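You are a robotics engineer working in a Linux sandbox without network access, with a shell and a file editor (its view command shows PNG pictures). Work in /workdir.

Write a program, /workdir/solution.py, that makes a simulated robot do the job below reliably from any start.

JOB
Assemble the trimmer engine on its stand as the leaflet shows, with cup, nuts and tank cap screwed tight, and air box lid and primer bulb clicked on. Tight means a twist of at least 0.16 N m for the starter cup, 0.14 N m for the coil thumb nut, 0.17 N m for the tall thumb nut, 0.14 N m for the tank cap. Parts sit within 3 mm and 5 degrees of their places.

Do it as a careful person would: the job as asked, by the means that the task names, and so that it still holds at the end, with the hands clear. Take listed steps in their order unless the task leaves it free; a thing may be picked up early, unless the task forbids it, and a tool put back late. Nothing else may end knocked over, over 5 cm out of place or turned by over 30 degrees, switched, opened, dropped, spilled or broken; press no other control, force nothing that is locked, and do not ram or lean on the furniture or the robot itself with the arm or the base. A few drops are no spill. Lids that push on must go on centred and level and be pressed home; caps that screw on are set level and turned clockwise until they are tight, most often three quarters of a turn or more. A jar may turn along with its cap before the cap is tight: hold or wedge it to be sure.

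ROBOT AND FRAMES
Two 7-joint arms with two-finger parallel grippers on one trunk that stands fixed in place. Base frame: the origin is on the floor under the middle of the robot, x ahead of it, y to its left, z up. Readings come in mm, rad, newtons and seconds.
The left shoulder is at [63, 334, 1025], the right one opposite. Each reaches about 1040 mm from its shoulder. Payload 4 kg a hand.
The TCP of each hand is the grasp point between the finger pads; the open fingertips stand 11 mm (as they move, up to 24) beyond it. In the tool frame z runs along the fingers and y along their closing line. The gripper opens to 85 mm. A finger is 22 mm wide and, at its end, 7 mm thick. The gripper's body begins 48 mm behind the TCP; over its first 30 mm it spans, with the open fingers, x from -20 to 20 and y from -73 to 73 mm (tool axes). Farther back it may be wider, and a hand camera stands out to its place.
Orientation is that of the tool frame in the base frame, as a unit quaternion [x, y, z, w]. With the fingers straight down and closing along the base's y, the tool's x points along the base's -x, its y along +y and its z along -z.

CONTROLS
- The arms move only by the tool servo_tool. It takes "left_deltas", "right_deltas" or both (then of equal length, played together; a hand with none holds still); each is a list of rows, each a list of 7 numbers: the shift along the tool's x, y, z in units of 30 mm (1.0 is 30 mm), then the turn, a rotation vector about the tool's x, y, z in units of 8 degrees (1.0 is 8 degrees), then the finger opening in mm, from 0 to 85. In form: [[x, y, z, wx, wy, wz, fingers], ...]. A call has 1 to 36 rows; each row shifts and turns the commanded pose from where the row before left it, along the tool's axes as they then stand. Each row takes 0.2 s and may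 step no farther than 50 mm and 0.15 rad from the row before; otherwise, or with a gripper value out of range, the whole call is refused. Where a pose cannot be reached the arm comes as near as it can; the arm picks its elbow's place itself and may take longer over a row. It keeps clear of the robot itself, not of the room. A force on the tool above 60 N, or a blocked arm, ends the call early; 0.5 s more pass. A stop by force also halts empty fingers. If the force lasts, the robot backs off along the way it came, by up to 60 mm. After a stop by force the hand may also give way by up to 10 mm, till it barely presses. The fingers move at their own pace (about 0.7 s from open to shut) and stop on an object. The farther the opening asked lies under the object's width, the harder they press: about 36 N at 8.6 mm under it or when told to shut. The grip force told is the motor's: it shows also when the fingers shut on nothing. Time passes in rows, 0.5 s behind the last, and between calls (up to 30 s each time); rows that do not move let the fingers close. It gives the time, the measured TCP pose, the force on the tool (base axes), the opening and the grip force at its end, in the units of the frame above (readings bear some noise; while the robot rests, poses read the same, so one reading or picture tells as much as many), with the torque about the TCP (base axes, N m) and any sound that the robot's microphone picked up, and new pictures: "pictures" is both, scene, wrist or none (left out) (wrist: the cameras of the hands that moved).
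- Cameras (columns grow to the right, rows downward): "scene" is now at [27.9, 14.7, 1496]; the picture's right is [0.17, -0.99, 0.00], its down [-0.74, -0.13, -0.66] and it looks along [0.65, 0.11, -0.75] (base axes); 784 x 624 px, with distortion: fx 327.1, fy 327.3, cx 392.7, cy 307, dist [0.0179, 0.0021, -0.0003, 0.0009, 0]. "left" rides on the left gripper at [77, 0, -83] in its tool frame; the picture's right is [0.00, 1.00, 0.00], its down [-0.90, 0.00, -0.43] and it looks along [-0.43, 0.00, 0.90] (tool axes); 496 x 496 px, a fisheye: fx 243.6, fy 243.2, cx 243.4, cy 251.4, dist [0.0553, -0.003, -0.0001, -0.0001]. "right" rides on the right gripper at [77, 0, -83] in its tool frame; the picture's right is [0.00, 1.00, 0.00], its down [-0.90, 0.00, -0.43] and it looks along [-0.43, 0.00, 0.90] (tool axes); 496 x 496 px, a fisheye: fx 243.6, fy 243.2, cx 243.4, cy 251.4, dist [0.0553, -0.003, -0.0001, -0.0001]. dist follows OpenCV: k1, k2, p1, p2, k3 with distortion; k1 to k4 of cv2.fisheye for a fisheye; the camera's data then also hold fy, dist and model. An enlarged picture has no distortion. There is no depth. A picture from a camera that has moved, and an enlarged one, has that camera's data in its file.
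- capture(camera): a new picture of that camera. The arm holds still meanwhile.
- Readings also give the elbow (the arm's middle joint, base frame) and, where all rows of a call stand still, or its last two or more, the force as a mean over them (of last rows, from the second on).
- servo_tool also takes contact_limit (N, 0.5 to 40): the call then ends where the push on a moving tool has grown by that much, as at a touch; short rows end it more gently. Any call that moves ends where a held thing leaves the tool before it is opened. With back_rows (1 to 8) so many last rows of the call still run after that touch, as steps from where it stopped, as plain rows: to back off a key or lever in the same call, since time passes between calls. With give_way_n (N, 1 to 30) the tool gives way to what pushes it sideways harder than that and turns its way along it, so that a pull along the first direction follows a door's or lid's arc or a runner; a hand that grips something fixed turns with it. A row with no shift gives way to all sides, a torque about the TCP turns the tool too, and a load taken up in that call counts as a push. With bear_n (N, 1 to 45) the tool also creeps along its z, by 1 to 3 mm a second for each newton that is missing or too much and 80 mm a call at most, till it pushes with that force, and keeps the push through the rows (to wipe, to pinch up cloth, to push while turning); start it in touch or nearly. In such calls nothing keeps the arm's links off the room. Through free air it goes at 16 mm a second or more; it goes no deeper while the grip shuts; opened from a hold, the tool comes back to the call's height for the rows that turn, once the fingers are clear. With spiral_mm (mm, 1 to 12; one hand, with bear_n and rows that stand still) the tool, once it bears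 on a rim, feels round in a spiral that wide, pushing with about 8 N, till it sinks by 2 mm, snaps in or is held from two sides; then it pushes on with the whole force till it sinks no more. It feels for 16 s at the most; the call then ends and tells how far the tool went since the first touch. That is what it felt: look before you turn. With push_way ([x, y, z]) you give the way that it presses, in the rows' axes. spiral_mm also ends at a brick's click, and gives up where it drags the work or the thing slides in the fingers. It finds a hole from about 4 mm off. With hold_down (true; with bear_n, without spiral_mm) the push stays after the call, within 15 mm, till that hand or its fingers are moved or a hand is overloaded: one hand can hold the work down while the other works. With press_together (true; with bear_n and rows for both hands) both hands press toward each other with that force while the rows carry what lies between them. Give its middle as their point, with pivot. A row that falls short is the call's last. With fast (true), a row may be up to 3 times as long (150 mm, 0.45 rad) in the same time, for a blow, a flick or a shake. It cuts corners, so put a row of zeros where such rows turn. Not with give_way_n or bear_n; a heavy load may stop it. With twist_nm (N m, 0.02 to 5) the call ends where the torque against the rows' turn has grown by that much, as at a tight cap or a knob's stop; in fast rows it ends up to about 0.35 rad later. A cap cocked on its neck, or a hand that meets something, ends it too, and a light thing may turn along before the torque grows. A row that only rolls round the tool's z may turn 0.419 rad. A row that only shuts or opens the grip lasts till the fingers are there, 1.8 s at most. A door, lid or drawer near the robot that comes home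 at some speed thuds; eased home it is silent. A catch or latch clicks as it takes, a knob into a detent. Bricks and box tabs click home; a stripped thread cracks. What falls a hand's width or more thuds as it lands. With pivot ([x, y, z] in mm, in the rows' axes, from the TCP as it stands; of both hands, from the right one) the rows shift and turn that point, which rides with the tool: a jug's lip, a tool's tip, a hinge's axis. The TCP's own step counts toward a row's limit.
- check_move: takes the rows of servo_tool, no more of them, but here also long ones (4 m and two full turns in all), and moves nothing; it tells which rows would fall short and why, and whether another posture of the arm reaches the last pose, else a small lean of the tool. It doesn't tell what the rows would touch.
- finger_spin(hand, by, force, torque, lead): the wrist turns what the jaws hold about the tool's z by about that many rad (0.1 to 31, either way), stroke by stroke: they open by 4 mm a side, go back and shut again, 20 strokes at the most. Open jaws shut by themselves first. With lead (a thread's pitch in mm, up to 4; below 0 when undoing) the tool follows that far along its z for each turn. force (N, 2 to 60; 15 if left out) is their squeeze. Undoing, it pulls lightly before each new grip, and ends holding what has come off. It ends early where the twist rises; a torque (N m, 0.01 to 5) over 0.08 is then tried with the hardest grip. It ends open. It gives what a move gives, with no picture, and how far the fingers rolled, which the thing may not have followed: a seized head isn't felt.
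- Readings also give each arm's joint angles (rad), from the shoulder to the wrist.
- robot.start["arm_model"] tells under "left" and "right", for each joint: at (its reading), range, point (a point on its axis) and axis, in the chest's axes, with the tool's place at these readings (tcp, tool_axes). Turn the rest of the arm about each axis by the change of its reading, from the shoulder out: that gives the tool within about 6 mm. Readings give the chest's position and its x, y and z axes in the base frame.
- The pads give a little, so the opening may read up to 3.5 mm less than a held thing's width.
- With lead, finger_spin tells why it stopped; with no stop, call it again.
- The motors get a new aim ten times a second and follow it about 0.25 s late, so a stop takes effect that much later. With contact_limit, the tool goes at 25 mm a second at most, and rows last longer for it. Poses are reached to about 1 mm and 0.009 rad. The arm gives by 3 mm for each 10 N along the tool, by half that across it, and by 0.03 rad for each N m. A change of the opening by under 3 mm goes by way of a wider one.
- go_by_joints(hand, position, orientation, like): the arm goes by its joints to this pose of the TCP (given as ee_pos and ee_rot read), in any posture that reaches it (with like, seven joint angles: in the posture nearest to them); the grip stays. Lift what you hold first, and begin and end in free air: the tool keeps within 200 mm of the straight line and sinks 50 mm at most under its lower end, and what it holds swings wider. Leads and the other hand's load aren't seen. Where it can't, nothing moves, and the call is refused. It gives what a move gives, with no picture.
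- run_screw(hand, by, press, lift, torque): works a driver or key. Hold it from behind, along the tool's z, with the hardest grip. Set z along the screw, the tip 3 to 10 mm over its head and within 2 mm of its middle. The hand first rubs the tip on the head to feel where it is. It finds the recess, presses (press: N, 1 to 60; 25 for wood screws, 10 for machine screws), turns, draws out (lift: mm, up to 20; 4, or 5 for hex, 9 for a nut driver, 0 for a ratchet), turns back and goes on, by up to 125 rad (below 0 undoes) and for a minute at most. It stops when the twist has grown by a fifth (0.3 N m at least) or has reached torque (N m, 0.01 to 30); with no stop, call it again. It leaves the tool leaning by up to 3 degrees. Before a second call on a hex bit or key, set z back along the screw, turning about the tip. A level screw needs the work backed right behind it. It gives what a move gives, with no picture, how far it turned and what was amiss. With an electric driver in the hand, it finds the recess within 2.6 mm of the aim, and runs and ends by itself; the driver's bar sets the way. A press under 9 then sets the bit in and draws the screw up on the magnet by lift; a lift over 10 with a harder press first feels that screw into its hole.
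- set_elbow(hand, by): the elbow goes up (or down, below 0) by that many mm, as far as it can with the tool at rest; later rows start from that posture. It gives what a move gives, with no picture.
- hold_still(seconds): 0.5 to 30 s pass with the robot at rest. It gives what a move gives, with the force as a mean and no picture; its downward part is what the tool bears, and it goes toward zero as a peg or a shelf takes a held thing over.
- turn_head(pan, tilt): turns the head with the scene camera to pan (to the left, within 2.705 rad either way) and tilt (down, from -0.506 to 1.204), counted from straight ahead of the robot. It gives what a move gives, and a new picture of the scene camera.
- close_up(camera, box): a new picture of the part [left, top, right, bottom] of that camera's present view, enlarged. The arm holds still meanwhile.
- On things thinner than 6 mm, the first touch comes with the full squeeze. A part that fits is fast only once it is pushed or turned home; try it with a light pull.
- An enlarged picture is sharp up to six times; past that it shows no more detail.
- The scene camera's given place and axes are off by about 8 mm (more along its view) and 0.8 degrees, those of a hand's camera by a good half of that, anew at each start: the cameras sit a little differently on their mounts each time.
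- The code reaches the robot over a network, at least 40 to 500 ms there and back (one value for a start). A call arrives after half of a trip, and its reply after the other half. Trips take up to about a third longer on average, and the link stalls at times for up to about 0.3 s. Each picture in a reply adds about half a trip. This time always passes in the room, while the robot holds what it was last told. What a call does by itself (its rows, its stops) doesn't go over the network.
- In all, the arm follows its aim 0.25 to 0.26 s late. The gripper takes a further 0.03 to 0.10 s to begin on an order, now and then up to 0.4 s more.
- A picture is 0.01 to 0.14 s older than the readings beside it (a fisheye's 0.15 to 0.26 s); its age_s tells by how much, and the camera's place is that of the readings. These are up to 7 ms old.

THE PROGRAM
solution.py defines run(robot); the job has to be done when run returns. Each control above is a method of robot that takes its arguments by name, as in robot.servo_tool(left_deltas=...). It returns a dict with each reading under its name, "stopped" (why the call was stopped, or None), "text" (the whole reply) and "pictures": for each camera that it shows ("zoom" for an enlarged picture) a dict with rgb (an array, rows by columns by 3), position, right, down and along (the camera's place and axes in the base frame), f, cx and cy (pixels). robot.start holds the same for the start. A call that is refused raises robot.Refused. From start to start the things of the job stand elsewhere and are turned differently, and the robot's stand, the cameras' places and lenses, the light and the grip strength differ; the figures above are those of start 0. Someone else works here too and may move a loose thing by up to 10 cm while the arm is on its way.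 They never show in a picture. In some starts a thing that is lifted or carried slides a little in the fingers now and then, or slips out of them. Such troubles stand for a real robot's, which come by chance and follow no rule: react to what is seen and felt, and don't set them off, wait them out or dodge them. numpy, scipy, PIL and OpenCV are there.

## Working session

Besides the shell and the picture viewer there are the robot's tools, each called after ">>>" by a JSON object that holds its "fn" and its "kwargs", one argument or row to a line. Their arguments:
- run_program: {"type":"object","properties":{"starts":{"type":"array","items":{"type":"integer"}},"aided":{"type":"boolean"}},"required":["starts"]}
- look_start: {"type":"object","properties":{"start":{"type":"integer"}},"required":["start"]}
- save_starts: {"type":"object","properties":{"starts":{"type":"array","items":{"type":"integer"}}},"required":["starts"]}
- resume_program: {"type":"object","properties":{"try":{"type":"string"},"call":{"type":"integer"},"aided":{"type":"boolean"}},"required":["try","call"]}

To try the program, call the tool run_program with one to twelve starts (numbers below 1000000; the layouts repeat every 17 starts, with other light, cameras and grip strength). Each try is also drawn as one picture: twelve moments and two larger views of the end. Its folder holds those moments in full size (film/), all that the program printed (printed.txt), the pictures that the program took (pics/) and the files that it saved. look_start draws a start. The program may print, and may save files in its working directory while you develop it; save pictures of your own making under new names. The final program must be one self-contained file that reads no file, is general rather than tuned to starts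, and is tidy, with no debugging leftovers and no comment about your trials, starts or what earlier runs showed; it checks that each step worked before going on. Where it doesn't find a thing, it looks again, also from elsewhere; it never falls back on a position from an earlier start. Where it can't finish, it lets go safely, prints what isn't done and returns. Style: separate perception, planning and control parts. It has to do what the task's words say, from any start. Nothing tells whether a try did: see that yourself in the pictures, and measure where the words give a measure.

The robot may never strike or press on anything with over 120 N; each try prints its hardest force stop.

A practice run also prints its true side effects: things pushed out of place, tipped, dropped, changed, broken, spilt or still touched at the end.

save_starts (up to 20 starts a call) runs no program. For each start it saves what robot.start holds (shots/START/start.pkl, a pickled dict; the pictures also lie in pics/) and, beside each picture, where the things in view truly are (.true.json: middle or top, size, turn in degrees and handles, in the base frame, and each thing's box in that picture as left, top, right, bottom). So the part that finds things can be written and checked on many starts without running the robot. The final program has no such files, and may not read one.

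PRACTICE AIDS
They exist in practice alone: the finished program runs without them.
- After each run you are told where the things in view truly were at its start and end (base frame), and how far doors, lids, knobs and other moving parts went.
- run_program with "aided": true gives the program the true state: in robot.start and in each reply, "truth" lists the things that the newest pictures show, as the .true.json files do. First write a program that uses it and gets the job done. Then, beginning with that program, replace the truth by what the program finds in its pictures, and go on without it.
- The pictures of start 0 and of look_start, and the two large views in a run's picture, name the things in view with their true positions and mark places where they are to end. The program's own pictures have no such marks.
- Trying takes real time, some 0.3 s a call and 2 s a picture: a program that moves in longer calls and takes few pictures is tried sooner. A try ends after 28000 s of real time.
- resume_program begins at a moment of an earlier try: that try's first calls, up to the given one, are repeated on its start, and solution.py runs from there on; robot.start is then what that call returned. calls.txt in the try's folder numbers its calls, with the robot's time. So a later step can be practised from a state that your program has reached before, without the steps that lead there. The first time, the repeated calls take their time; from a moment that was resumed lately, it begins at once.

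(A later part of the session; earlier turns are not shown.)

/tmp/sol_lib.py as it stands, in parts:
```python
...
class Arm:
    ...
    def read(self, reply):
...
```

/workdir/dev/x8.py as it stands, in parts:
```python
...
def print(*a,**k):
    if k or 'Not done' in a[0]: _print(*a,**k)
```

>>> {"fn": "run_program", "kwargs": {
  "starts": [30,31,32,33,34,35,36,37],
  "aided": true
}}

```text
start 30: the program ran to its end; ended at 2140 s after 937 calls; force stops 0; side effects: en spacer0 on the floor; picture: runs/030_start30/film.png
truly, at the start (base frame, mm): finned flywheel middle [629.0, 360.0, 754.0], turned -93.0 degrees; coil spacer middle [617.0, 229.0, 745.0], turned -52.0 degrees; coil spacer middle [601.0, 157.0, 745.0], turned -59.0 degrees; ignition coil middle [576.0, -77.0, 749.0], turned -95.0 degrees; fan cover middle [766.0, 375.0, 771.0], turned -90.0 degrees; pull starter middle [847.0, -182.0, 756.0], turned -65.0 degrees; pleated filter middle [708.0, -85.0, 749.0], turned -64.0 degrees; tank mount middle [630.0, 435.0, 749.0], turned -72.0 degrees; tank mount middle [566.0, 501.0, 749.0], turned -96.0 degrees; fuel tank middle [746.0, 516.0, 773.0], turned -115.0 degrees; starter cup middle [530.0, 231.0, 748.0], turned -94.0 degrees; coil thumb nut middle [615.0, 39.0, 751.0], turned -90.0 degrees; coil thumb nut middle [578.0, 60.0, 751.0], turned -80.0 degrees; tall thumb nut middle [655.0, -324.0, 752.0], turned -97.0 degrees; tall thumb nut middle [803.0, -338.0, 752.0], turned -83.0 degrees; air box lid middle [703.0, -217.0, 750.0], turned -122.0 degrees
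truly, at the end (base frame, mm): finned flywheel middle [694.0, 100.0, 817.0], turned -97.0 degrees; coil spacer middle [-94.0, 591.0, 8.0], turned 158.0 degrees; coil spacer middle [757.0, 126.0, 805.0], turned 169.0 degrees; ignition coil middle [576.0, -77.0, 749.0], turned -95.0 degrees; fan cover middle [734.0, 136.0, 847.0], turned -62.0 degrees; pull starter middle [847.0, -182.0, 756.0], turned -65.0 degrees; pleated filter middle [761.0, -16.0, 795.0], turned 90.0 degrees; tank mount middle [661.0, 222.0, 769.0], turned -91.0 degrees; tank mount middle [769.0, 222.0, 769.0], turned -124.0 degrees; fuel tank middle [715.0, 221.0, 801.0], turned -90.0 degrees; starter cup middle [695.0, 100.0, 844.0], turned -119.0 degrees; coil thumb nut middle [615.0, 39.0, 751.0], turned -90.0 degrees; coil thumb nut middle [578.0, 60.0, 751.0], turned -80.0 degrees; tall thumb nut middle [655.0, -324.0, 752.0], turned -97.0 degrees; tall thumb nut middle [803.0, -338.0, 752.0], turned -83.0 degrees; air box lid middle [761.0, -16.0, 799.0], turned -90.0 degrees
0 ok; 1 ok; 2 ok; 3 FAILED; 7 ok; 8 ok; 9 ok; 10 ok; 11 ok; 12 ok; 13 FAILED; 14 FAILED; Not done: ignition coil, coil thumb nut, coil thumb nut, pull starter, tall thumb nut, tall thumb nut

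start 31: the program ran to its end; ended at 2114 s after 850 calls; force stops 0; side effects: none; picture: runs/030_start31/film.png
truly, at the start (base frame, mm): finned flywheel middle [610.0, 317.0, 754.0], turned -87.0 degrees; coil spacer middle [533.0, 190.0, 745.0], turned -114.0 degrees; coil spacer middle [562.0, 66.0, 745.0], turned -107.0 degrees; ignition coil middle [534.0, -118.0, 749.0], turned -70.0 degrees; fan cover middle [773.0, 323.0, 771.0], turned -84.0 degrees; pull starter middle [782.0, -169.0, 756.0], turned -100.0 degrees; pleated filter middle [654.0, -126.0, 749.0], turned -97.0 degrees; tank mount middle [661.0, 453.0, 749.0], turned -91.0 degrees; tank mount middle [601.0, 548.0, 749.0], turned -125.0 degrees; fuel tank middle [817.0, 540.0, 773.0], turned -112.0 degrees; starter cup middle [607.0, 226.0, 748.0], turned -79.0 degrees; coil thumb nut middle [615.0, 94.0, 751.0], turned -79.0 degrees; coil thumb nut middle [586.0, 3.0, 751.0], turned -55.0 degrees; tall thumb nut middle [669.0, -307.0, 752.0], turned -79.0 degrees; tall thumb nut middle [759.0, -350.0, 752.0], turned -59.0 degrees; air box lid middle [622.0, -203.0, 750.0], turned -106.0 degrees
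truly, at the end (base frame, mm): finned flywheel middle [695.0, 100.0, 817.0], turned 146.0 degrees; coil spacer middle [728.0, 197.0, 754.0], turned -118.0 degrees; coil spacer middle [140.0, -81.0, 52.0], turned -153.0 degrees; ignition coil middle [534.0, -118.0, 749.0], turned -70.0 degrees; fan cover middle [773.0, 323.0, 771.0], turned -84.0 degrees; pull starter middle [782.0, -169.0, 756.0], turned -100.0 degrees; pleated filter middle [761.0, -16.0, 795.0], turned -90.0 degrees; tank mount middle [769.0, 222.0, 769.0], turned -133.0 degrees; tank mount middle [661.0, 222.0, 769.0], turned -83.0 degrees; fuel tank middle [714.0, 222.0, 801.0], turned -89.0 degrees; starter cup middle [695.0, 100.0, 844.0], turned -87.0 degrees; coil thumb nut middle [618.0, 89.0, 751.0], turned -81.0 degrees; coil thumb nut middle [586.0, 3.0, 751.0], turned -55.0 degrees; tall thumb nut middle [669.0, -307.0, 752.0], turned -79.0 degrees; tall thumb nut middle [759.0, -350.0, 752.0], turned -59.0 degrees; air box lid middle [761.0, -16.0, 800.0], turned -90.0 degrees
0 ok; 1 ok; 2 FAILED; 3 FAILED; 7 ok; 8 ok; 9 ok; 10 ok; 11 ok; 12 ok; 13 FAILED; Not done: ignition coil, coil thumb nut, coil thumb nut, fan cover, pull starter, tall thumb nut, tall thumb nut

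start 32: the program ran to its end; ended at 2536 s after 986 calls; force stops 0; side effects: none; picture: runs/030_start32/film.png
truly, at the start (base frame, mm): finned flywheel middle [617.0, 363.0, 754.0], turned -89.0 degrees; coil spacer middle [618.0, 32.0, 745.0], turned -81.0 degrees; coil spacer middle [579.0, -22.0, 745.0], turned -56.0 degrees; ignition coil middle [542.0, -145.0, 749.0], turned -97.0 degrees; fan cover middle [762.0, 331.0, 771.0], turned -80.0 degrees; pull starter middle [807.0, -175.0, 756.0], turned -91.0 degrees; pleated filter middle [699.0, -98.0, 749.0], turned -85.0 degrees; tank mount middle [624.0, 473.0, 749.0], turned -115.0 degrees; tank mount middle [542.0, 499.0, 749.0], turned -94.0 degrees; fuel tank middle [847.0, 530.0, 773.0], turned -60.0 degrees; starter cup middle [554.0, 260.0, 748.0], turned -70.0 degrees; coil thumb nut middle [545.0, 62.0, 751.0], turned -71.0 degrees; coil thumb nut middle [518.0, 1.0, 751.0], turned -70.0 degrees; tall thumb nut middle [641.0, -335.0, 752.0], turned -116.0 degrees; tall thumb nut middle [738.0, -305.0, 752.0], turned -104.0 degrees; air box lid middle [642.0, -195.0, 750.0], turned -80.0 degrees
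truly, at the end (base frame, mm): finned flywheel middle [695.0, 100.0, 817.0], turned -116.0 degrees; coil spacer middle [758.0, 74.0, 805.0], turned 103.0 degrees; coil spacer middle [757.0, 126.0, 805.0], turned -28.0 degrees; ignition coil middle [757.0, 100.0, 819.0], turned -90.0 degrees; fan cover middle [658.0, 157.0, 815.0], turned -116.0 degrees; pull starter middle [807.0, -175.0, 756.0], turned -91.0 degrees; pleated filter middle [761.0, -16.0, 795.0], turned 90.0 degrees; tank mount middle [661.0, 222.0, 769.0], turned -122.0 degrees; tank mount middle [769.0, 222.0, 769.0], turned -115.0 degrees; fuel tank middle [697.0, 488.0, 768.0], turned -147.0 degrees; starter cup middle [695.0, 100.0, 844.0], turned -88.0 degrees; coil thumb nut middle [757.0, 126.0, 834.0], turned -152.0 degrees; coil thumb nut middle [842.0, 16.0, 756.0], turned 87.0 degrees; tall thumb nut middle [641.0, -335.0, 752.0], turned -116.0 degrees; tall thumb nut middle [738.0, -305.0, 752.0], turned -104.0 degrees; air box lid middle [761.0, -16.0, 799.0], turned -90.0 degrees
0 ok; 1 ok; 2 ok; 3 ok; 4 ok; 5 ok; 6 FAILED; 7 ok; 8 ok; 9 ok; 10 ok; 11 ok; 12 FAILED; 14 FAILED; Not done: tank cap, pull starter, tall thumb nut, tall thumb nut

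start 33: the program crashed; ended at 44 s after 18 calls; force stops 0; side effects: none; picture: runs/030_start33/film.png
truly, at the start (base frame, mm): finned flywheel middle [575.0, 349.0, 754.0], turned -91.0 degrees; coil spacer middle [513.0, 95.0, 745.0], turned -75.0 degrees; coil spacer middle [595.0, 123.0, 745.0], turned -109.0 degrees; ignition coil middle [581.0, -98.0, 749.0], turned -83.0 degrees; fan cover middle [750.0, 361.0, 771.0], turned -103.0 degrees; pull starter middle [788.0, -133.0, 756.0], turned -94.0 degrees; pleated filter middle [658.0, -119.0, 749.0], turned -91.0 degrees; tank mount middle [552.0, 450.0, 749.0], turned -108.0 degrees; tank mount middle [635.0, 574.0, 749.0], turned -102.0 degrees; fuel tank middle [746.0, 555.0, 773.0], turned -105.0 degrees; starter cup middle [580.0, 231.0, 748.0], turned -100.0 degrees; coil thumb nut middle [596.0, 69.0, 751.0], turned -74.0 degrees; coil thumb nut middle [618.0, -1.0, 751.0], turned -103.0 degrees; tall thumb nut middle [713.0, -317.0, 752.0], turned -85.0 degrees; tall thumb nut middle [800.0, -294.0, 752.0], turned -128.0 degrees; air box lid middle [638.0, -194.0, 750.0], turned -71.0 degrees
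truly, at the end (base frame, mm): finned flywheel middle [575.0, 349.0, 754.0], turned -91.0 degrees; coil spacer middle [513.0, 95.0, 745.0], turned -75.0 degrees; coil spacer middle [595.0, 123.0, 745.0], turned -109.0 degrees; ignition coil middle [581.0, -98.0, 749.0], turned -83.0 degrees; fan cover middle [750.0, 361.0, 771.0], turned -103.0 degrees; pull starter middle [788.0, -133.0, 756.0], turned -94.0 degrees; pleated filter middle [658.0, -119.0, 749.0], turned -91.0 degrees; tank mount middle [552.0, 450.0, 749.0], turned -108.0 degrees; tank mount middle [635.0, 574.0, 749.0], turned -102.0 degrees; fuel tank middle [746.0, 555.0, 773.0], turned -105.0 degrees; starter cup middle [580.0, 231.0, 748.0], turned -100.0 degrees; coil thumb nut middle [596.0, 69.0, 751.0], turned -74.0 degrees; coil thumb nut middle [618.0, -1.0, 751.0], turned -103.0 degrees; tall thumb nut middle [713.0, -317.0, 752.0], turned -85.0 degrees; tall thumb nut middle [800.0, -294.0, 752.0], turned -128.0 degrees; air box lid middle [638.0, -194.0, 750.0], turned -71.0 degrees
Traceback (most recent call last):
  File "solution.py", line 2184, in run
    assemble(place)
    ~~~~~~~~^^^^^^^
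  File "solution.py", line 2314, in assemble
    place.get_ready(); ok={}
    ~~~~~~~~~~~~~~~^^
  File "solution.py", line 1640, in get_ready
    stands = [self.calibrate(arm) for arm in self.arms.values()]
              ~~~~~~~~~~~~~~^^^^^
  File "solution.py", line 1681, in calibrate
    views = [self.look_at_stand(arm, pose) for pose in poses]
             ~~~~~~~~~~~~~~~~~~^^^^^^^^^^^
  File "solution.py", line 1671, in look_at_stand
    self.travel(arm, pose)
    ~~~~~~~~~~~^^^^^^^^^^^
  File "solution.py", line 1618, in travel
    raise Trouble(f'the {arm.side} arm did not get there ({stopped or "out of reach"})')
<run_path>.Trouble: the left arm did not get there (out of reach)

During handling of the above exception, another exception occurred:

Traceback (most recent call last):
  File "solution.py", line 2285, in run
    _run(Spy())
    ~~~~^^^^^^^
  File "solution.py", line 2186, in run
    print(trouble)
    ~~~~~^^^^^^^^^
  File "solution.py", line 2339, in print
    if k or 'Not done' in a[0]: _print(*a,**k)
            ^^^^^^^^^^^^^^^^^^
TypeError: argument of type 'Trouble' is not iterable

start 34: the program ran to its end; ended at 2194 s after 967 calls; force stops 0; side effects: none; picture: runs/030_start34/film.png
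truly, at the start (base frame, mm): finned flywheel middle [601.0, 340.0, 754.0], turned -71.0 degrees; coil spacer middle [579.0, 146.0, 745.0], turned -87.0 degrees; coil spacer middle [609.0, -23.0, 745.0], turned -116.0 degrees; ignition coil middle [540.0, -74.0, 749.0], turned -75.0 degrees; fan cover middle [770.0, 343.0, 771.0], turned -95.0 degrees; pull starter middle [782.0, -135.0, 756.0], turned -82.0 degrees; pleated filter middle [660.0, -91.0, 749.0], turned -95.0 degrees; tank mount middle [623.0, 445.0, 749.0], turned -109.0 degrees; tank mount middle [641.0, 565.0, 749.0], turned -112.0 degrees; fuel tank middle [753.0, 500.0, 773.0], turned -98.0 degrees; starter cup middle [540.0, 243.0, 748.0], turned -104.0 degrees; coil thumb nut middle [516.0, 136.0, 751.0], turned -110.0 degrees; coil thumb nut middle [517.0, 67.0, 751.0], turned -129.0 degrees; tall thumb nut middle [706.0, -309.0, 752.0], turned -94.0 degrees; tall thumb nut middle [891.0, -301.0, 752.0], turned -60.0 degrees; air box lid middle [629.0, -199.0, 750.0], turned -75.0 degrees
truly, at the end (base frame, mm): finned flywheel middle [695.0, 100.0, 817.0], turned -102.0 degrees; coil spacer middle [757.0, 126.0, 805.0], turned 14.0 degrees; coil spacer middle [715.0, 59.0, 753.0], turned -145.0 degrees; ignition coil middle [540.0, -74.0, 749.0], turned -75.0 degrees; fan cover middle [775.0, 348.0, 771.0], turned -95.0 degrees; pull starter middle [782.0, -136.0, 756.0], turned -82.0 degrees; pleated filter middle [761.0, -16.0, 795.0], turned 90.0 degrees; tank mount middle [769.0, 222.0, 769.0], turned 19.0 degrees; tank mount middle [661.0, 222.0, 769.0], turned 171.0 degrees; fuel tank middle [604.0, 383.0, 785.0], turned -157.0 degrees; starter cup middle [695.0, 100.0, 844.0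], turned -115.0 degrees; coil thumb nut middle [516.0, 136.0, 751.0], turned -110.0 degrees; coil thumb nut middle [517.0, 67.0, 751.0], turned -129.0 degrees; tall thumb nut middle [706.0, -309.0, 752.0], turned -94.0 degrees; tall thumb nut middle [891.0, -301.0, 752.0], turned -60.0 degrees; air box lid middle [561.0, 440.0, 750.0], turned -134.0 degrees
0 ok; 1 ok; 2 ok; 3 FAILED; 7 ok; 8 ok; 9 FAILED; 10 ok; 11 ok; 12 FAILED; Not done: ignition coil, coil thumb nut, coil thumb nut, tank cap, fan cover, pull starter, tall thumb nut, tall thumb nut

start 35: the program ran to its end; ended at 2064 s after 818 calls; force stops 0; side effects: none; picture: runs/030_start35/film.png
truly, at the start (base frame, mm): finned flywheel middle [568.0, 331.0, 754.0], turned -118.0 degrees; coil spacer middle [616.0, 202.0, 745.0], turned -87.0 degrees; coil spacer middle [569.0, 114.0, 745.0], turned -106.0 degrees; ignition coil middle [534.0, -108.0, 749.0], turned -81.0 degrees; fan cover middle [772.0, 367.0, 771.0], turned -85.0 degrees; pull starter middle [779.0, -144.0, 756.0], turned -86.0 degrees; pleated filter middle [647.0, -102.0, 749.0], turned -125.0 degrees; tank mount middle [511.0, 449.0, 749.0], turned -104.0 degrees; tank mount middle [652.0, 446.0, 749.0], turned -99.0 degrees; fuel tank middle [756.0, 524.0, 773.0], turned -87.0 degrees; starter cup middle [563.0, 206.0, 748.0], turned -89.0 degrees; coil thumb nut middle [609.0, 95.0, 751.0], turned -122.0 degrees; coil thumb nut middle [588.0, -12.0, 751.0], turned -63.0 degrees; tall thumb nut middle [869.0, -182.0, 752.0], turned -79.0 degrees; tall thumb nut middle [722.0, -306.0, 752.0], turned -59.0 degrees; air box lid middle [632.0, -251.0, 750.0], turned -76.0 degrees
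truly, at the end (base frame, mm): finned flywheel middle [695.0, 100.0, 818.0], turned -111.0 degrees; coil spacer middle [600.0, 222.0, 745.0], turned -72.0 degrees; coil spacer middle [742.0, 201.0, 754.0], turned -178.0 degrees; ignition coil middle [534.0, -108.0, 749.0], turned -81.0 degrees; fan cover middle [736.0, 129.0, 847.0], turned -80.0 degrees; pull starter middle [779.0, -144.0, 756.0], turned -86.0 degrees; pleated filter middle [761.0, -16.0, 795.0], turned -90.0 degrees; tank mount middle [661.0, 222.0, 769.0], turned -109.0 degrees; tank mount middle [695.0, 337.0, 748.0], turned 68.0 degrees; fuel tank middle [756.0, 524.0, 773.0], turned -87.0 degrees; starter cup middle [695.0, 100.0, 844.0], turned 9.0 degrees; coil thumb nut middle [609.0, 95.0, 751.0], turned -122.0 degrees; coil thumb nut middle [588.0, -12.0, 751.0], turned -63.0 degrees; tall thumb nut middle [869.0, -182.0, 752.0], turned -79.0 degrees; tall thumb nut middle [722.0, -306.0, 752.0], turned -59.0 degrees; air box lid middle [761.0, -16.0, 800.0], turned -90.0 degrees
0 ok; 1 ok; 2 FAILED; 3 FAILED; 7 FAILED; 8 ok; 9 ok; 10 FAILED; 11 ok; 14 FAILED; Not done: ignition coil, coil thumb nut, coil thumb nut, fuel tank, tank cap, pull starter, tall thumb nut, tall thumb nut

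start 36: the program ran to its end; ended at 1401 s after 646 calls; force stops 0; side effects: en cover on the floor; picture: runs/030_start36/film.png
truly, at the start (base frame, mm): finned flywheel middle [572.0, 323.0, 754.0], turned -86.0 degrees; coil spacer middle [614.0, 167.0, 745.0], turned -77.0 degrees; coil spacer middle [559.0, 156.0, 745.0], turned -55.0 degrees; ignition coil middle [543.0, -85.0, 749.0], turned -97.0 degrees; fan cover middle [728.0, 344.0, 771.0], turned -71.0 degrees; pull starter middle [841.0, -159.0, 756.0], turned -88.0 degrees; pleated filter middle [727.0, -145.0, 749.0], turned -117.0 degrees; tank mount middle [615.0, 471.0, 749.0], turned -127.0 degrees; tank mount middle [545.0, 511.0, 749.0], turned -95.0 degrees; fuel tank middle [867.0, 515.0, 773.0], turned -72.0 degrees; starter cup middle [536.0, 221.0, 748.0], turned -88.0 degrees; coil thumb nut middle [581.0, 40.0, 751.0], turned -84.0 degrees; coil thumb nut middle [602.0, -93.0, 751.0], turned -75.0 degrees; tall thumb nut middle [750.0, -331.0, 752.0], turned -57.0 degrees; tall thumb nut middle [694.0, -343.0, 752.0], turned -80.0 degrees; air box lid middle [662.0, -252.0, 750.0], turned -113.0 degrees
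truly, at the end (base frame, mm): finned flywheel middle [695.0, 100.0, 817.0], turned -103.0 degrees; coil spacer middle [757.0, 74.0, 805.0], turned 64.0 degrees; coil spacer middle [747.0, 116.0, 805.0], turned -80.0 degrees; ignition coil middle [543.0, -85.0, 749.0], turned -97.0 degrees; fan cover middle [313.0, 924.0, 31.0], turned 62.0 degrees; pull starter middle [841.0, -159.0, 756.0], turned -88.0 degrees; pleated filter middle [761.0, -16.0, 795.0], turned -90.0 degrees; tank mount middle [700.0, 284.0, 748.0], turned -67.0 degrees; tank mount middle [661.0, 222.0, 769.0], turned -114.0 degrees; fuel tank middle [867.0, 515.0, 773.0], turned -72.0 degrees; starter cup middle [695.0, 100.0, 844.0], turned -75.0 degrees; coil thumb nut middle [581.0, 40.0, 751.0], turned -84.0 degrees; coil thumb nut middle [602.0, -93.0, 751.0], turned -75.0 degrees; tall thumb nut middle [750.0, -331.0, 752.0], turned -57.0 degrees; tall thumb nut middle [694.0, -343.0, 752.0], turned -80.0 degrees; air box lid middle [761.0, -16.0, 800.0], turned -90.0 degrees
0 ok; 1 ok; 2 FAILED; 3 ok; 7 ok; 8 ok; 9 ok; 10 FAILED; 11 ok; 14 FAILED; Not done: ignition coil, coil thumb nut, coil thumb nut, fuel tank, tank cap, pull starter, tall thumb nut, tall thumb nut

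start 37: the program ran to its end; ended at 2042 s after 785 calls; force stops 0; side effects: en flywheel on the floor; picture: runs/030_start37/film.png
truly, at the start (base frame, mm): finned flywheel middle [590.0, 325.0, 754.0], turned -73.0 degrees; coil spacer middle [593.0, 41.0, 745.0], turned -92.0 degrees; coil spacer middle [532.0, 83.0, 745.0], turned -123.0 degrees; ignition coil middle [591.0, -81.0, 749.0], turned -66.0 degrees; fan cover middle [765.0, 373.0, 771.0], turned -100.0 degrees; pull starter middle [782.0, -146.0, 756.0], turned -92.0 degrees; pleated filter middle [671.0, -130.0, 749.0], turned -92.0 degrees; tank mount middle [608.0, 466.0, 749.0], turned -77.0 degrees; tank mount middle [540.0, 470.0, 749.0], turned -81.0 degrees; fuel tank middle [817.0, 549.0, 773.0], turned -91.0 degrees; starter cup middle [581.0, 222.0, 748.0], turned -78.0 degrees; coil thumb nut middle [601.0, 87.0, 751.0], turned -116.0 degrees; coil thumb nut middle [534.0, 30.0, 751.0], turned -60.0 degrees; tall thumb nut middle [747.0, -259.0, 752.0], turned -58.0 degrees; tall thumb nut middle [735.0, -345.0, 752.0], turned -117.0 degrees; air box lid middle [644.0, -229.0, 750.0], turned -89.0 degrees
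truly, at the end (base frame, mm): finned flywheel middle [446.0, 224.0, 14.0], turned -68.0 degrees; coil spacer middle [655.0, 53.0, 753.0], turned -81.0 degrees; coil spacer middle [757.0, 126.0, 805.0], turned -81.0 degrees; ignition coil middle [591.0, -81.0, 749.0], turned -66.0 degrees; fan cover middle [715.0, 100.0, 831.0], turned -90.0 degrees; pull starter middle [757.0, -98.0, 786.0], turned -83.0 degrees; pleated filter middle [761.0, -16.0, 795.0], turned 90.0 degrees; tank mount middle [726.0, 328.0, 749.0], turned -87.0 degrees; tank mount middle [661.0, 222.0, 769.0], turned -115.0 degrees; fuel tank middle [817.0, 549.0, 773.0], turned -91.0 degrees; starter cup middle [581.0, 222.0, 748.0], turned -78.0 degrees; coil thumb nut middle [601.0, 87.0, 751.0], turned -116.0 degrees; coil thumb nut middle [534.0, 30.0, 751.0], turned -60.0 degrees; tall thumb nut middle [747.0, -259.0, 752.0], turned -58.0 degrees; tall thumb nut middle [735.0, -345.0, 752.0], turned -117.0 degrees; air box lid middle [761.0, -16.0, 799.0], turned -90.0 degrees
0 FAILED; 2 ok; 3 FAILED; 7 ok; 8 ok; 9 ok; 10 FAILED; 11 ok; 14 ok; 15 FAILED; Not done: starter cup, ignition coil, coil thumb nut, coil thumb nut, fuel tank, tank cap, tall thumb nut, tall thumb nut
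```

```bash
cd /workdir/runs; cat 030_start33/notes.txt | cut -c1-400; tail -32 030_start33/calls.log | cut -c1-250; grep -h RESULT 030*/notes.txt | awk '{print $NF}' | sort -n | tail -2; cat > ../dev/dn.sh <<'EOF'
#!/bin/bash
# dn.sh run : condensed drop notes
grep -E "DROP|####|TROUBLE|GAVE|RESULT|tried|truth|FOUND|SLID|SPIRAL" /workdir/runs/$1/notes.txt | sed -E 's/\.0([] ])/\1/g; s/the (left|right) arm did not get there/arm:/; s/; the commanded pose is now the measured one//; s/rss [0-9]+//' | cut -c1-${W:-150}
EOF
chmod +x ../dev/dn.sh; ../dev/dn.sh 030_start30 | grep -v truth
```

```text
8: travelled 18 [1.8 1.1 -0.31] [0.21 0.67 -0.25 1.4 0.26 0.69 -0.19] 283 
11: travelled 7 [-0.08 0.13 0.47] [-0.34 0.87 -0.78 1.5 0.33 0.47 0.53] 443 
13: travelled 6 [-0.16 0.28 0.67] [-0.36 0.97 -0.55 1.2 -0.41 0.88 1.6] 456 
17: travelled 6 [-0.02 -0.51 0.41] [0.00 0.73 -0.16 1.6 -0.83 0.44 1.4] 334 
18: travelled 6 [17.5 21.9 -0.91] [0.55 0.71 0.39 1.6 -0.74 0.38 0.67] 188 
right_finger_gap: 85.4
right_gripper_force: 0.2
right_joint angles: [-0.621, 0.346, 0.052, 1.745, -0.01, 0.876, -0.024]
right_elbow: [171.8, -418.0, 1420.7]
left joints allow a turn about the tool's z of: [3.142, -4.712]
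chest position: [-0.0, 0.0, 1024.7]
chest axes: [[1.0, 0.0, 0.0], [0.0, 1.0, 0.0], [0.0, 0.0, 1.0]]
head pan, tilt: [0.119, 0.829]
#18 servo_tool {'left_deltas': '10 rows'}
time_s: 43.6
left_ee_pos: [687.0, 124.1, 871.7]
left_ee_rot: [0.949, -0.171, 0.261, 0.041]
left_wrist_force: [25.7, 17.9, -7.7]
left_mean force: [25.94, 18.29, -8.15]
left_moment: [-0.19, -0.09, -0.94]
left_finger_gap: 85.6
left_gripper_force: 0.5
left_joint angles: [0.553, 0.71, 0.389, 1.627, -0.742, 0.382, 0.668]
left_elbow: [296.1, 187.8, 1343.0]
right_ee_pos: [430.3, -619.6, 959.6]
right_ee_rot: [0.936, -0.341, 0.082, 0.033]
right_wrist_force: [0.0, -0.4, 0.0]
right_mean force: [-0.08, 0.11, 0.14]
right_moment: [0.02, 0.02, -0.03]
right_finger_gap: 85.4
right_gripper_force: 0.1
right_joint angles: [-0.621, 0.346, 0.052, 1.745, -0.01, 0.876, -0.024]
right_elbow: [171.8, -418.0, 1420.7]
left joints allow a turn about the tool's z of: [4.014, -4.014]
chest position: [0.9, 0.5, 1024.9]
chest axes: [[1.0, 0.0, -0.0008], [0.0, 1.0, -0.0005], [0.0008, 0.0005, 1.0]]
head pan, tilt: [0.119, 0.829]
709
709
50: #### 0 flywheel Placing left tilt 8 8 grip 34 to [695 99 803] 0 from [628 359 740] 0
59: DROP flywheel 7/17 [659 238 848]
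61: TROUBLE dropped
71: tried [646 233 758] 0.92 exp 1.00 news 0.83 [658 220.8 773.7] 0
71: FOUND [658 221 774] 0 35s
71: #### 0 flywheel Placing left tilt 8 8 grip 34 to [695 99 803] 0 from [658 221 759] 0
88: RESULT 0 flywheel True 88 s 
92: #### 1 starter cup Placing left tilt 8 8 grip 35 to [695 99 832] 0 from [529 230 740] 0
101: DROP starter cup 10/17 [605 98 808]
103: TROUBLE dropped
113: tried [599 104 746] 0.95 exp 1.00 news 1.00 [598.1 103.7 747.3] 0
113: FOUND [598 104 747] 0 34s
113: #### 1 starter cup Placing left tilt 8 8 grip 35 to [695 99 832] 0 from [598 104 739] 0
131: #### 1 starter cup Screwing left tilt 8 8 grip 35 to [695 99 832] 0 from [695 99 836] 0
131: RESULT 1 starter cup True 72 s 
135: #### 2 coil spacer Placing left tilt 12 12 grip 14 to [757 125 800] 0 from [601 157 740] 0
144: DROP coil spacer 4/12 [632 146 822]
146: TROUBLE dropped
156: tried [583 135 744] 0.98 exp 1.00 news 0.90 [579.8 134.9 744.3] 0
156: FOUND [580 135 744] 0 31s
156: #### 2 coil spacer Placing left tilt 8 8 grip 14 to [757 125 800] 0 from [580 135 739] 0
172: RESULT 2 coil spacer True 68 s 
176: #### 3 coil spacer Placing right tilt 32 32 grip 14 to [757 73 800] 0 from [617 228 740] 0
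186: DROP coil spacer 13/19 [656 92 856]
188: TROUBLE dropped
198: tried [618 226 743] 0.22 exp 1.00 news 0.04 [619.5 211.2 745.4] 90
204: tried [617 236 743] 0.31 exp 1.00 news 0.00 [630.3 245.6 744.1] 0
210: tried [702 81 828] 0.55 exp 1.00 news 0.00 [709 66.2 825] 90
255: tried [694 162 873] 0.62 exp 1.00 news 0.36 [690.9 163.7 805.8] 90
261: tried [692 160 852] 0.75 exp 0.75 news 0.37 [694.6 164.7 804.4] 0
267: tried [629 412 743] 0.50 exp 0.73 news 0.04 [629.2 430.8 742.6] 5
273: tried [701 110 851] 0.51 exp 1.00 news 0.25 [685.4 99.9 856.1] 90
285: tried [849 99 789] 0.35 exp 0.68 news 0.13 [836.7 98.1 786.8] 0
291: tried [914 28 839] 0.93 exp 0.95 news 0.00 [898.3 29.1 746.7] 88
291: FOUND [898 29 747] 88 319s
291: GAVE UP coil spacer no hand can get at it
295: RESULT 3 coil spacer False 263 s 
300: #### 7 primer bulb Placing right tilt 8 8 grip 21 to [691 -17 786] 0 from [542 -231 740] 0
309: DROP primer bulb 13/16 [688 -21 801]
311: TROUBLE dropped
321: tried [691 -17 796] 0.61 exp 0.85 news 0.00 [689.6 -21.9 762] 90
327: tried [665 -136 748] 0.98 exp 1.00 news 1.00 [661.3 -134.9 749.3] 96
327: FOUND [661 -135 749] 96 58s
327: #### 7 primer bulb Carrying left tilt 49 28 grip 21 to [547 138 743] 21 from [671 -136 750] 96
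353: tried [543 137 747] 1.00 exp 1.00 news 0.89 [545.7 136.9 749.3] 0
353: FOUND [546 137 749] 0 31s
353: #### 7 primer bulb Placing right tilt 8 8 grip 21 to [691 -17 786] 0 from [546 137 739] 0
369: RESULT 7 primer bulb True 148 s 
373: #### 8 air filter Placing right tilt 20 20 grip 42 to [761 -17 786] 0 from [708 -85 740] 0
382: DROP air filter 7/8 [761 -17 806]
384: TROUBLE dropped
394: tried [761 -17 795] 0.68 exp 1.00 news 0.00 [759.8 -16.9 793.2] 176
400: tried [751 -90 747] 1.00 exp 1.00 news 0.89 [743.6 -90.2 749.4] 0
400: FOUND [744 -90 749] 0 91s
400: #### 8 air filter Carrying right tilt 18 18 grip 54 to [665 -129 740] 0 from [744 -90 740] 0
422: tried [669 -130 746] 1.00 exp 1.00 news 1.00 [665.2 -129.7 749.5] 0
422: FOUND [665 -130 750] 0 37s
422: #### 8 air filter Placing left tilt 20 20 grip 42 to [761 -17 786] 0 from [665 -130 741] 0
441: RESULT 8 air filter True 155 s 
445: #### 9 air box lid Placing right tilt 16 16 grip 55.50 to [761 -17 789] 0 from [702 -217 740] 0
455: DROP air box lid 6/13 [724 -147 752]
457: TROUBLE dropped
467: tried [723 -159 747] 0.98 exp 1.00 news 0.97 [721.1 -157.6 750.2] 0
467: FOUND [721 -158 750] 0 39s
467: #### 9 air box lid Placing right tilt 16 16 grip 55.50 to [761 -17 789] 0 from [721 -158 740] 0
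484: RESULT 9 air box lid True 78 s 
488: #### 10 tank mount Placing left tilt 8 8 grip 12 to [769 221 760] 0 from [566 500 740] 0
497: DROP tank mount 7/20 [618 372 749]
499: TROUBLE dropped
509: tried [609 381 747] 0.93 exp 1.00 news 1.00 [611.6 382.3 749.1] 0
509: FOUND [612 382 749] 0 38s
509: #### 10 tank mount Placing left tilt 8 8 grip 12 to [769 221 760] 0 from [612 382 739] 0
525: RESULT 10 tank mount True 65 s 
529: #### 11 tank mount Placing left tilt 8 8 grip 12 to [661 221 760] 0 from [630 434 740] 0
538: DROP tank mount 7/13 [650 298 755]
540: TROUBLE dropped
550: tried [645 325 747] 0.97 exp 1.00 news 1.00 [647.7 325.6 749] 0
550: FOUND [648 326 749] 0 33s
550: #### 11 tank mount Placing left tilt 8 8 grip 12 to [661 221 760] 0 from [648 326 739] 0
563: SPIRAL at [0.22 -1.6 -0.69 0.36 0.80 -0.25] F [-0.42 1.9 5.9] M [0.08 -0.07 -0.04] 12.20 stopped in row 2 (left hand): it sank and bears again, o
566: RESULT 11 tank mount True 67 s 
570: #### 12 fuel tank Placing left tilt 8 8 grip 31 to [715 221 767] 0 from [746 515 740] 0
579: DROP fuel tank 17/25 [613 355 766]
581: TROUBLE dropped
591: tried [592 370 765] 0.88 exp 1.00 news 0.93 [605.1 372 772.3] 0
591: FOUND [605 372 772] 0 38s
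591: #### 12 fuel tank Placing left tilt 8 8 grip 31 to [715 221 767] 0 from [605 372 739] 0
608: RESULT 12 fuel tank True 75 s 
612: #### 13 tank cap Placing left tilt 8 8 grip 41 to [715 221 819] 0 from [516 383 740] 0
621: DROP tank cap 8/17 [654 336 751]
623: TROUBLE dropped
633: tried [638 344 747] 0.97 exp 1.00 news 1.00 [640.3 344.7 747.5] 180
633: FOUND [640 345 747] 180 28s
633: #### 13 tank cap Dragging left tilt 8 8 grip 0 to [595 345 757] 180 from [640 345 757] 180
648: tried [630 344 747] 0.96 exp 1.00 news 1.00 [633.3 345 747.3] 180
648: FOUND [633 345 747] 180 31s
648: #### 13 tank cap Dragging left tilt 8 8 grip 0 to [588 345 757] 180 from [633 345 757] 180
663: tried [625 344 747] 0.95 exp 1.00 news 1.00 [627 344.9 747.1] 180
663: FOUND [627 345 747] 180 28s
663: #### 13 tank cap Dragging left tilt 8 8 grip 0 to [582 345 756] 180 from [627 345 756] 180
678: tried [617 345 747] 0.98 exp 1.00 news 1.00 [619.5 345.6 747.3] 180
678: FOUND [619 346 747] 180 30s
678: #### 13 tank cap Dragging left tilt 8 8 grip 0 to [574 346 757] 180 from [619 346 757] 180
693: tried [607 345 747] 0.97 exp 1.00 news 1.00 [610.2 346 747.3] 180
693: FOUND [610 346 747] 180 29s
693: #### 13 tank cap Dragging left tilt 8 8 grip 0 to [565 346 757] 180 from [610 346 757] 180
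708: tried [601 345 746] 0.97 exp 1.00 news 1.00 [603.4 345.8 747.1] 180
708: FOUND [603 346 747] 180 29s
708: #### 13 tank cap Dragging left tilt 8 8 grip 0 to [558 346 756] 180 from [603 346 756] 180
723: tried [600 344 747] 0.96 exp 1.00 news 1.00 [603.3 345.5 747.2] 180
723: FOUND [603 346 747] 180 29s
723: #### 13 tank cap Dragging left tilt 8 8 grip 0 to [558 346 756] 180 from [603 346 756] 180
738: tried [596 344 746] 0.95 exp 1.00 news 1.00 [598.6 345.8 747.6] 180
738: FOUND [599 346 748] 180 27s
738: #### 13 tank cap Carrying left tilt 6 6 grip 41 to [545 381 758] 180 from [599 346 757] 180
760: tried [546 371 746] 0.95 exp 1.00 news 0.93 [545.1 381.1 747.3] 180
760: FOUND [545 381 747] 180 25s
760: #### 13 tank cap Dragging left tilt 8 8 grip 0 to [500 381 757] 180 from [545 381 757] 180
775: tried [540 371 747] 0.94 exp 1.00 news 0.81 [537 381.5 747.1] 180
775: FOUND [537 381 747] 180 27s
775: #### 13 tank cap Dragging left tilt 8 8 grip 0 to [492 381 756] 180 from [537 381 756] 180
790: tried [538 372 747] 0.93 exp 1.00 news 0.77 [534.6 382.2 747.5] 180
790: FOUND [535 382 748] 180 28s
790: #### 13 tank cap Carrying left tilt 6 6 grip 41 to [575 441 758] 180 from [535 382 757] 180
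806: GAVE UP tank cap too long
810: RESULT 13 tank cap False 440 s 
815: #### 14 fan cover Placing left tilt 8 8 grip 54 to [695 99 800] 0 from [745 374 740] 0
824: DROP fan cover 13/18 [698 117 878]
826: TROUBLE dropped
836: tried [715 99 831] 0.35 exp 0.91 news 0.12 [683.3 44.2 778.6] 172
842: tried [746 153 815] 0.32 exp 0.96 news 0.95 [718.4 145.8 829] 172
848: tried [643 133 772] 0.28 exp 0.76 news 0.80 [706.2 156.1 771.1] 172
892: tried [818 160 772] 0.37 exp 0.83 news 0.93 [756.9 134.7 780.9] 169
898: tried [768 80 824] 0.29 exp 0.76 news 0.34 [687.7 45.1 773.9] 171
904: tried [689 158 824] 0.72 exp 1.00 news 0.90 [730.5 133.8 836.4] 162
904: FOUND [731 134 836] 162 770s
904: #### 14 fan cover Dragging left tilt 8 8 grip 0 to [744 168 872] 162 from [721 130 872] 162
919: tried [748 135 824] 0.71 exp 1.00 news 0.98 [730.8 133.6 836.1] 163
919: FOUND [731 134 836] 163 48s
919: #### 14 fan cover Dragging left tilt 8 8 grip 0 to [744 168 872] 163 from [722 129 872] 163
928: GAVE UP fan cover too long
932: RESULT 14 fan cover False 438 s 
```

```bash
cd /workdir/runs; cat > ../dev/dn.py <<'EOF'
import sys,re
# dn.py run [all] : per-part drop histories (failed or long ones only)
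L=open(f'/workdir/runs/{sys.argv[1]}/notes.txt').read().split('\n'); cur=[]
for l in L:
    if not re.search(r'DROP|####|TROUBLE|GAVE|RESULT|tried|truth|SLID|SPIRAL|CRASH|Error',l): continue
    l=re.sub(r'\.\d(?=[] ])','',l); l=re.sub(r'the (left|right) arm did not get there','arm:',l); l=re.sub(r'; the commanded.*|rss \d+|exp 1.00 ','',l)
    cur.append(l[:140])
    if 'RESULT' in l:
        n=sum('####' in x for x in cur); t=sum('tried' in x for x in cur)
        if 'False' in l or n>4 or t>3 or len(sys.argv)>2:
            last=None
            for x in cur[1:]:
                if 'TROUBLE dropped' in x: continue
                if 'truth' in x:
                    k=x.split('truth')[1]
                    if k==last: continue
                    last=k
                print(x)
            print()
        else: print('   ok:',' | '.join([re.sub(r'.*DROP','',x) for x in cur if 'DROP' in x]+[re.sub(r'.*news \S+','',x) for x in cur if 'tried' in x]+[x.split('TROUBLE')[1] for x in cur if 'TROUBLE' in x and 'dropped' not in x]))
        cur=[]
EOF
for s in 31 32; do echo "=== $s"; python3 ../dev/dn.py 030_start$s; done
```

```text
=== 31
   ok:  flywheel 13/15 [695 100 878] |  [713 62 844] 96 |  [565 119 753] 0
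   ok:  starter cup 5/15 [577 166 755] |  [576 175 747] 0
151: DROP coil spacer 11/15 [722 136 877]
163:    truth [([728, 197, 754], 90), ([563, 59, 745], 0)]
163: tried [757 126 805] 0.41 exp 0.77 news 0.00 [738 121 797] 84
169: tried [733 197 751] 0.88 news 1.00 [726 196 754] 90
169: GAVE UP coil spacer no hand can get at it
173: RESULT 2 coil spacer False 79 s 

187: DROP coil spacer 8/13 [673 67 856]
199:    truth [([728, 197, 754], 90), ([140, -81, 52], 90)]
199: tried [727 70 822] 0.69 exp 0.99 news 0.00 [711 67 818] 90
244: tried [693 162 872] 0.69 exp 0.77 news 0.33 [694 165 804] 0
250: tried [620 237 743] 0.39 news 0.28 [630 253 750] 5
256: tried [620 221 743] 0.21 news 0.89 [619 205 745] 90
262: tried [690 165 852] 0.92 exp 0.63 news 0.35 [694 165 799] 5
268: tried [690 36 851] 0.84 exp 0.69 news 0.32 [693 35 797] 3
280: tried [850 99 789] 0.26 exp 0.65 news 0.41 [850 99 753] 84
286: tried [839 98 808] 0.51 news 0.10 [829 101 807] 90
292: tried [950 78 863] 0.65 news 0.16 [950 92 847] 26
299: tried [909 -127 827] 0.27 exp 0.64 news 0.02 [924 -127 776] 0
312: tried [797 109 809] 0.64 news 0.43 [796 122 806] 90
324: tried [650 230 782] 0.54 exp 0.64 news 0.30 [655 213 753] 90
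336: tried [660 135 807] 0.54 news 0.24 [657 134 801] 85
336: GAVE UP coil spacer too long
340: RESULT 3 coil spacer False 432 s 

   ok:  primer bulb 16/21 [697 -105 766] |  [698 -122 749] 0
   ok:  air filter 3/11 [698 -100 758] |  [687 -112 748] 0
   ok:  air box lid 4/14 [693 -106 782] |  [676 -132 749] 0
   ok:  tank mount 7/17 [687 277 800] |  [682 289 749] 0
520: DROP tank mount 18/19 [660 222 787]
532:    truth [([769, 222, 769], 0), ([688, 284, 748], 111)]
532: tried [660 222 769] 0.59 exp 0.86 news 0.00 [656 226 754] 102
538: tried [689 286 747] 0.78 news 0.98 [687 283 747] 114
538: #### 11 tank mount Carrying left tilt 23 20 grip 21 to [600 400 751] 102 from [694 289 752] 114
546: TROUBLE it is not where it was
556:    truth [([769, 222, 769], 0), ([688, 283, 748], 111)]
556: tried [689 286 747] 0.80 news 0.98 [687 282 748] 111
556: #### 11 tank mount Carrying left tilt 21 21 grip 21 to [690 372 752] 111 from [694 289 752] 111
578:    truth [([769, 222, 769], 0), ([680, 370, 748], 111)]
578: tried [680 372 747] 0.74 news 0.99 [679 370 748] 109
578: #### 11 tank mount Carrying right tilt 60 25 grip 21 to [561 -47 744] 24 from [688 373 751] 109
604:    truth [([769, 222, 769], 0), ([560, -45, 749], 0)]
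604: tried [557 -44 747] 0.89 news 0.99 [559 -45 749] 0
604: #### 11 tank mount Placing left tilt 8 8 grip 12 to [660 222 760] 0 from [560 -45 740] 0
621: RESULT 11 tank mount True 281 s 

   ok:  fuel tank 13/26 [614 344 766] |  [621 360 772] 0
677: DROP tank cap 14/21 [645 345 766]
689:    truth []
689: tried [633 361 746] 0.85 news 1.00 [634 365 747] 180
689: #### 13 tank cap Carrying right tilt 42 36 grip 41 to [561 -42 763] 102 from [634 365 757] 180
698: SLID
714: tried [582 -45 746] 0.86 news 1.00 [583 -44 760] 90
714: #### 13 tank cap Carrying left tilt 12 51 grip 41 to [740 -257 748] 26 from [583 -35 761] 90
741: tried [741 -257 747] 0.85 news 1.00 [741 -257 748] 180
741: #### 13 tank cap Carrying left tilt 48 30 grip 41 to [561 60 763] 102 from [741 -257 758] 180
767: tried [560 66 747] 0.89 news 0.99 [559 64 760] 90
767: #### 13 tank cap Carrying right tilt 12 51 grip 41 to [591 395 748] 26 from [560 55 761] 90
795: tried [586 398 747] 0.85 news 1.00 [591 399 747] 180
795: #### 13 tank cap Carrying left tilt 36 42 grip 41 to [588 391 763] 102 from [592 399 757] 180
822: tried [600 405 747] 0.86 news 1.00 [590 393 760] 90
822: #### 13 tank cap Carrying left tilt 30 34 grip 41 to [594 401 748] 26 from [593 402 761] 90
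841: GAVE UP tank cap too long
845: RESULT 13 tank cap False 466 s 

=== 32
   ok:  flywheel 7/18 [609 292 768] |  [607 304 754] 0
   ok:  starter cup 11/16 [643 115 839] |  [694 100 823] 180 |  [559 117 747] 0
   ok:  coil spacer 10/19 [627 134 818] |  [583 124 744] 0
   ok:  coil spacer 5/11 [695 55 878] |  [568 -37 745] 90 |  [754 -245 744] 0
   ok:  ignition coil 16/21 [697 84 878] |  [589 -83 748] 0
   ok:  coil thumb nut 15/16 [757 126 844] |  [746 111 808] 76 |  [703 127 833] 15
352: DROP coil thumb nut 15/16 [757 74 844]
364:    truth [([757, 126, 834], 0), ([838, 20, 756], 75)]
364: tried [757 74 829] 0.58 news 0.00 [748 96 827] 90
370: tried [838 20 755] 0.93 news 0.99 [838 19 755] 76
370: #### 6 coil thumb nut Dragging right tilt 32 32 grip 0 to [837 -27 753] 76 from [849 16 753] 76
386:    truth [([757, 126, 834], 0), ([837, 14, 756], 75)]
386: tried [838 14 756] 0.94 news 0.96 [837 13 756] 76
386: #### 6 coil thumb nut Dragging right tilt 32 32 grip 0 to [836 -31 753] 76 from [848 12 753] 76
402:    truth [([757, 126, 834], 0), ([838, 14, 756], 75)]
402: tried [838 14 756] 0.92 news 0.97 [838 13 755] 76
402: #### 6 coil thumb nut Dragging right tilt 32 32 grip 0 to [837 -31 753] 76 from [849 12 753] 76
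418:    truth [([757, 126, 834], 0), ([839, 14, 756], 75)]
418: tried [838 15 756] 0.92 news 0.98 [839 14 756] 76
418: #### 6 coil thumb nut Dragging right tilt 32 32 grip 0 to [838 -31 753] 76 from [850 13 753] 76
434: tried [840 15 755] 0.93 news 0.98 [839 14 755] 76
434: #### 6 coil thumb nut Dragging right tilt 32 32 grip 0 to [838 -31 753] 76 from [850 13 753] 76
450:    truth [([757, 126, 834], 0), ([840, 15, 756], 75)]
450: tried [840 15 755] 0.92 news 0.99 [840 14 756] 76
450: #### 6 coil thumb nut Dragging right tilt 32 32 grip 0 to [839 -30 753] 76 from [851 13 753] 76
466:    truth [([757, 126, 834], 0), ([841, 15, 756], 75)]
466: tried [840 15 756] 0.91 news 0.99 [841 15 756] 76
466: #### 6 coil thumb nut Dragging right tilt 32 32 grip 0 to [840 -30 753] 76 from [852 13 753] 76
482: tried [840 15 756] 0.91 news 0.99 [841 15 756] 76
482: #### 6 coil thumb nut Dragging right tilt 32 32 grip 0 to [840 -30 753] 76 from [852 13 753] 76
492: GAVE UP coil thumb nut too long
496: RESULT 6 coil thumb nut False 440 s 

   ok:  primer bulb 15/20 [628 -77 764] |  [605 -89 749] 0
   ok:  air filter 8/10 [761 -16 806] |  [760 -16 791] 176 |  [755 -96 748] 0
   ok:  air box lid 8/14 [700 -108 782] |  [679 -126 749] 0
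   ok:  tank mount 10/21 [680 275 773] |  [669 287 749] 0
   ok:  tank mount 10/15 [658 244 783] |  [659 228 755] 70 |  [650 306 749] 0
728: DROP fuel tank 13/19 [765 338 810]
740:    truth [([779, 387, 827], 15)]
740: tried [820 443 765] 0.25 exp 0.99 news 0.67 [793 383 766] 90
746: tried [747 309 828] 0.38 exp 0.65 news 0.03 [737 317 768] 7
752: tried [697 364 765] 0.31 exp 0.73 news 0.11 [743 334 771] 5
798: tried [712 -55 773] 0.33 exp 0.64 news 0.27 [736 -5 767] 3
806: tried [774 361 818] 0.37 exp 0.69 news 0.12 [741 315 774] 6
812: tried [742 76 825] 0.63 exp 0.59 news 0.22 [752 118 780] 0
818: tried [774 111 853] 0.55 exp 0.68 news 0.22 [751 99 778] 132
824: tried [826 10 772] 0.31 exp 0.67 news 0.28 [758 -8 767] 7
830: tried [693 41 868] 0.55 exp 0.64 news 0.18 [683 91 782] 2
836: GAVE UP fuel tank too long
840: RESULT 12 fuel tank False 467 s 

854: DROP fan cover 14/15 [695 100 860]
866:    truth [([665, 157, 816], 73)]
866: tried [715 100 831] 0.31 exp 0.75 news 0.05 [748 68 779] 172
872: tried [651 136 824] 0.52 news 0.96 [665 160 803] 73
872: #### 14 fan cover Carrying left tilt 30 34 grip 54 to [557 335 749] 9 from [656 125 799] 73
876: TROUBLE it is not where it was
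887: tried [651 136 824] 0.52 news 0.96 [665 160 803] 72
893: tried [678 486 764] 0.21 news 0.45 [731 515 771] 172
899: tried [573 141 763] 0.13 news 0.73 [638 157 771] 172
905: tried [665 160 755] 0.22 exp 0.91 news 0.91 [696 97 771] 172
905: #### 14 fan cover Carrying left tilt 36 36 grip 54 to [553 335 740] 0 from [656 125 798] 72
909: TROUBLE it is not where it was
920: tried [651 136 823] 0.52 news 0.96 [665 160 803] 72
926: tried [678 486 764] 0.21 news 0.45 [731 515 771] 172
932: tried [571 141 764] 0.17 news 0.88 [592 88 802] 90
938: tried [665 161 755] 0.20 exp 0.68 news 0.91 [702 106 768] 8
976: GAVE UP fan cover too long
980: RESULT 14 fan cover False 509 s 
```

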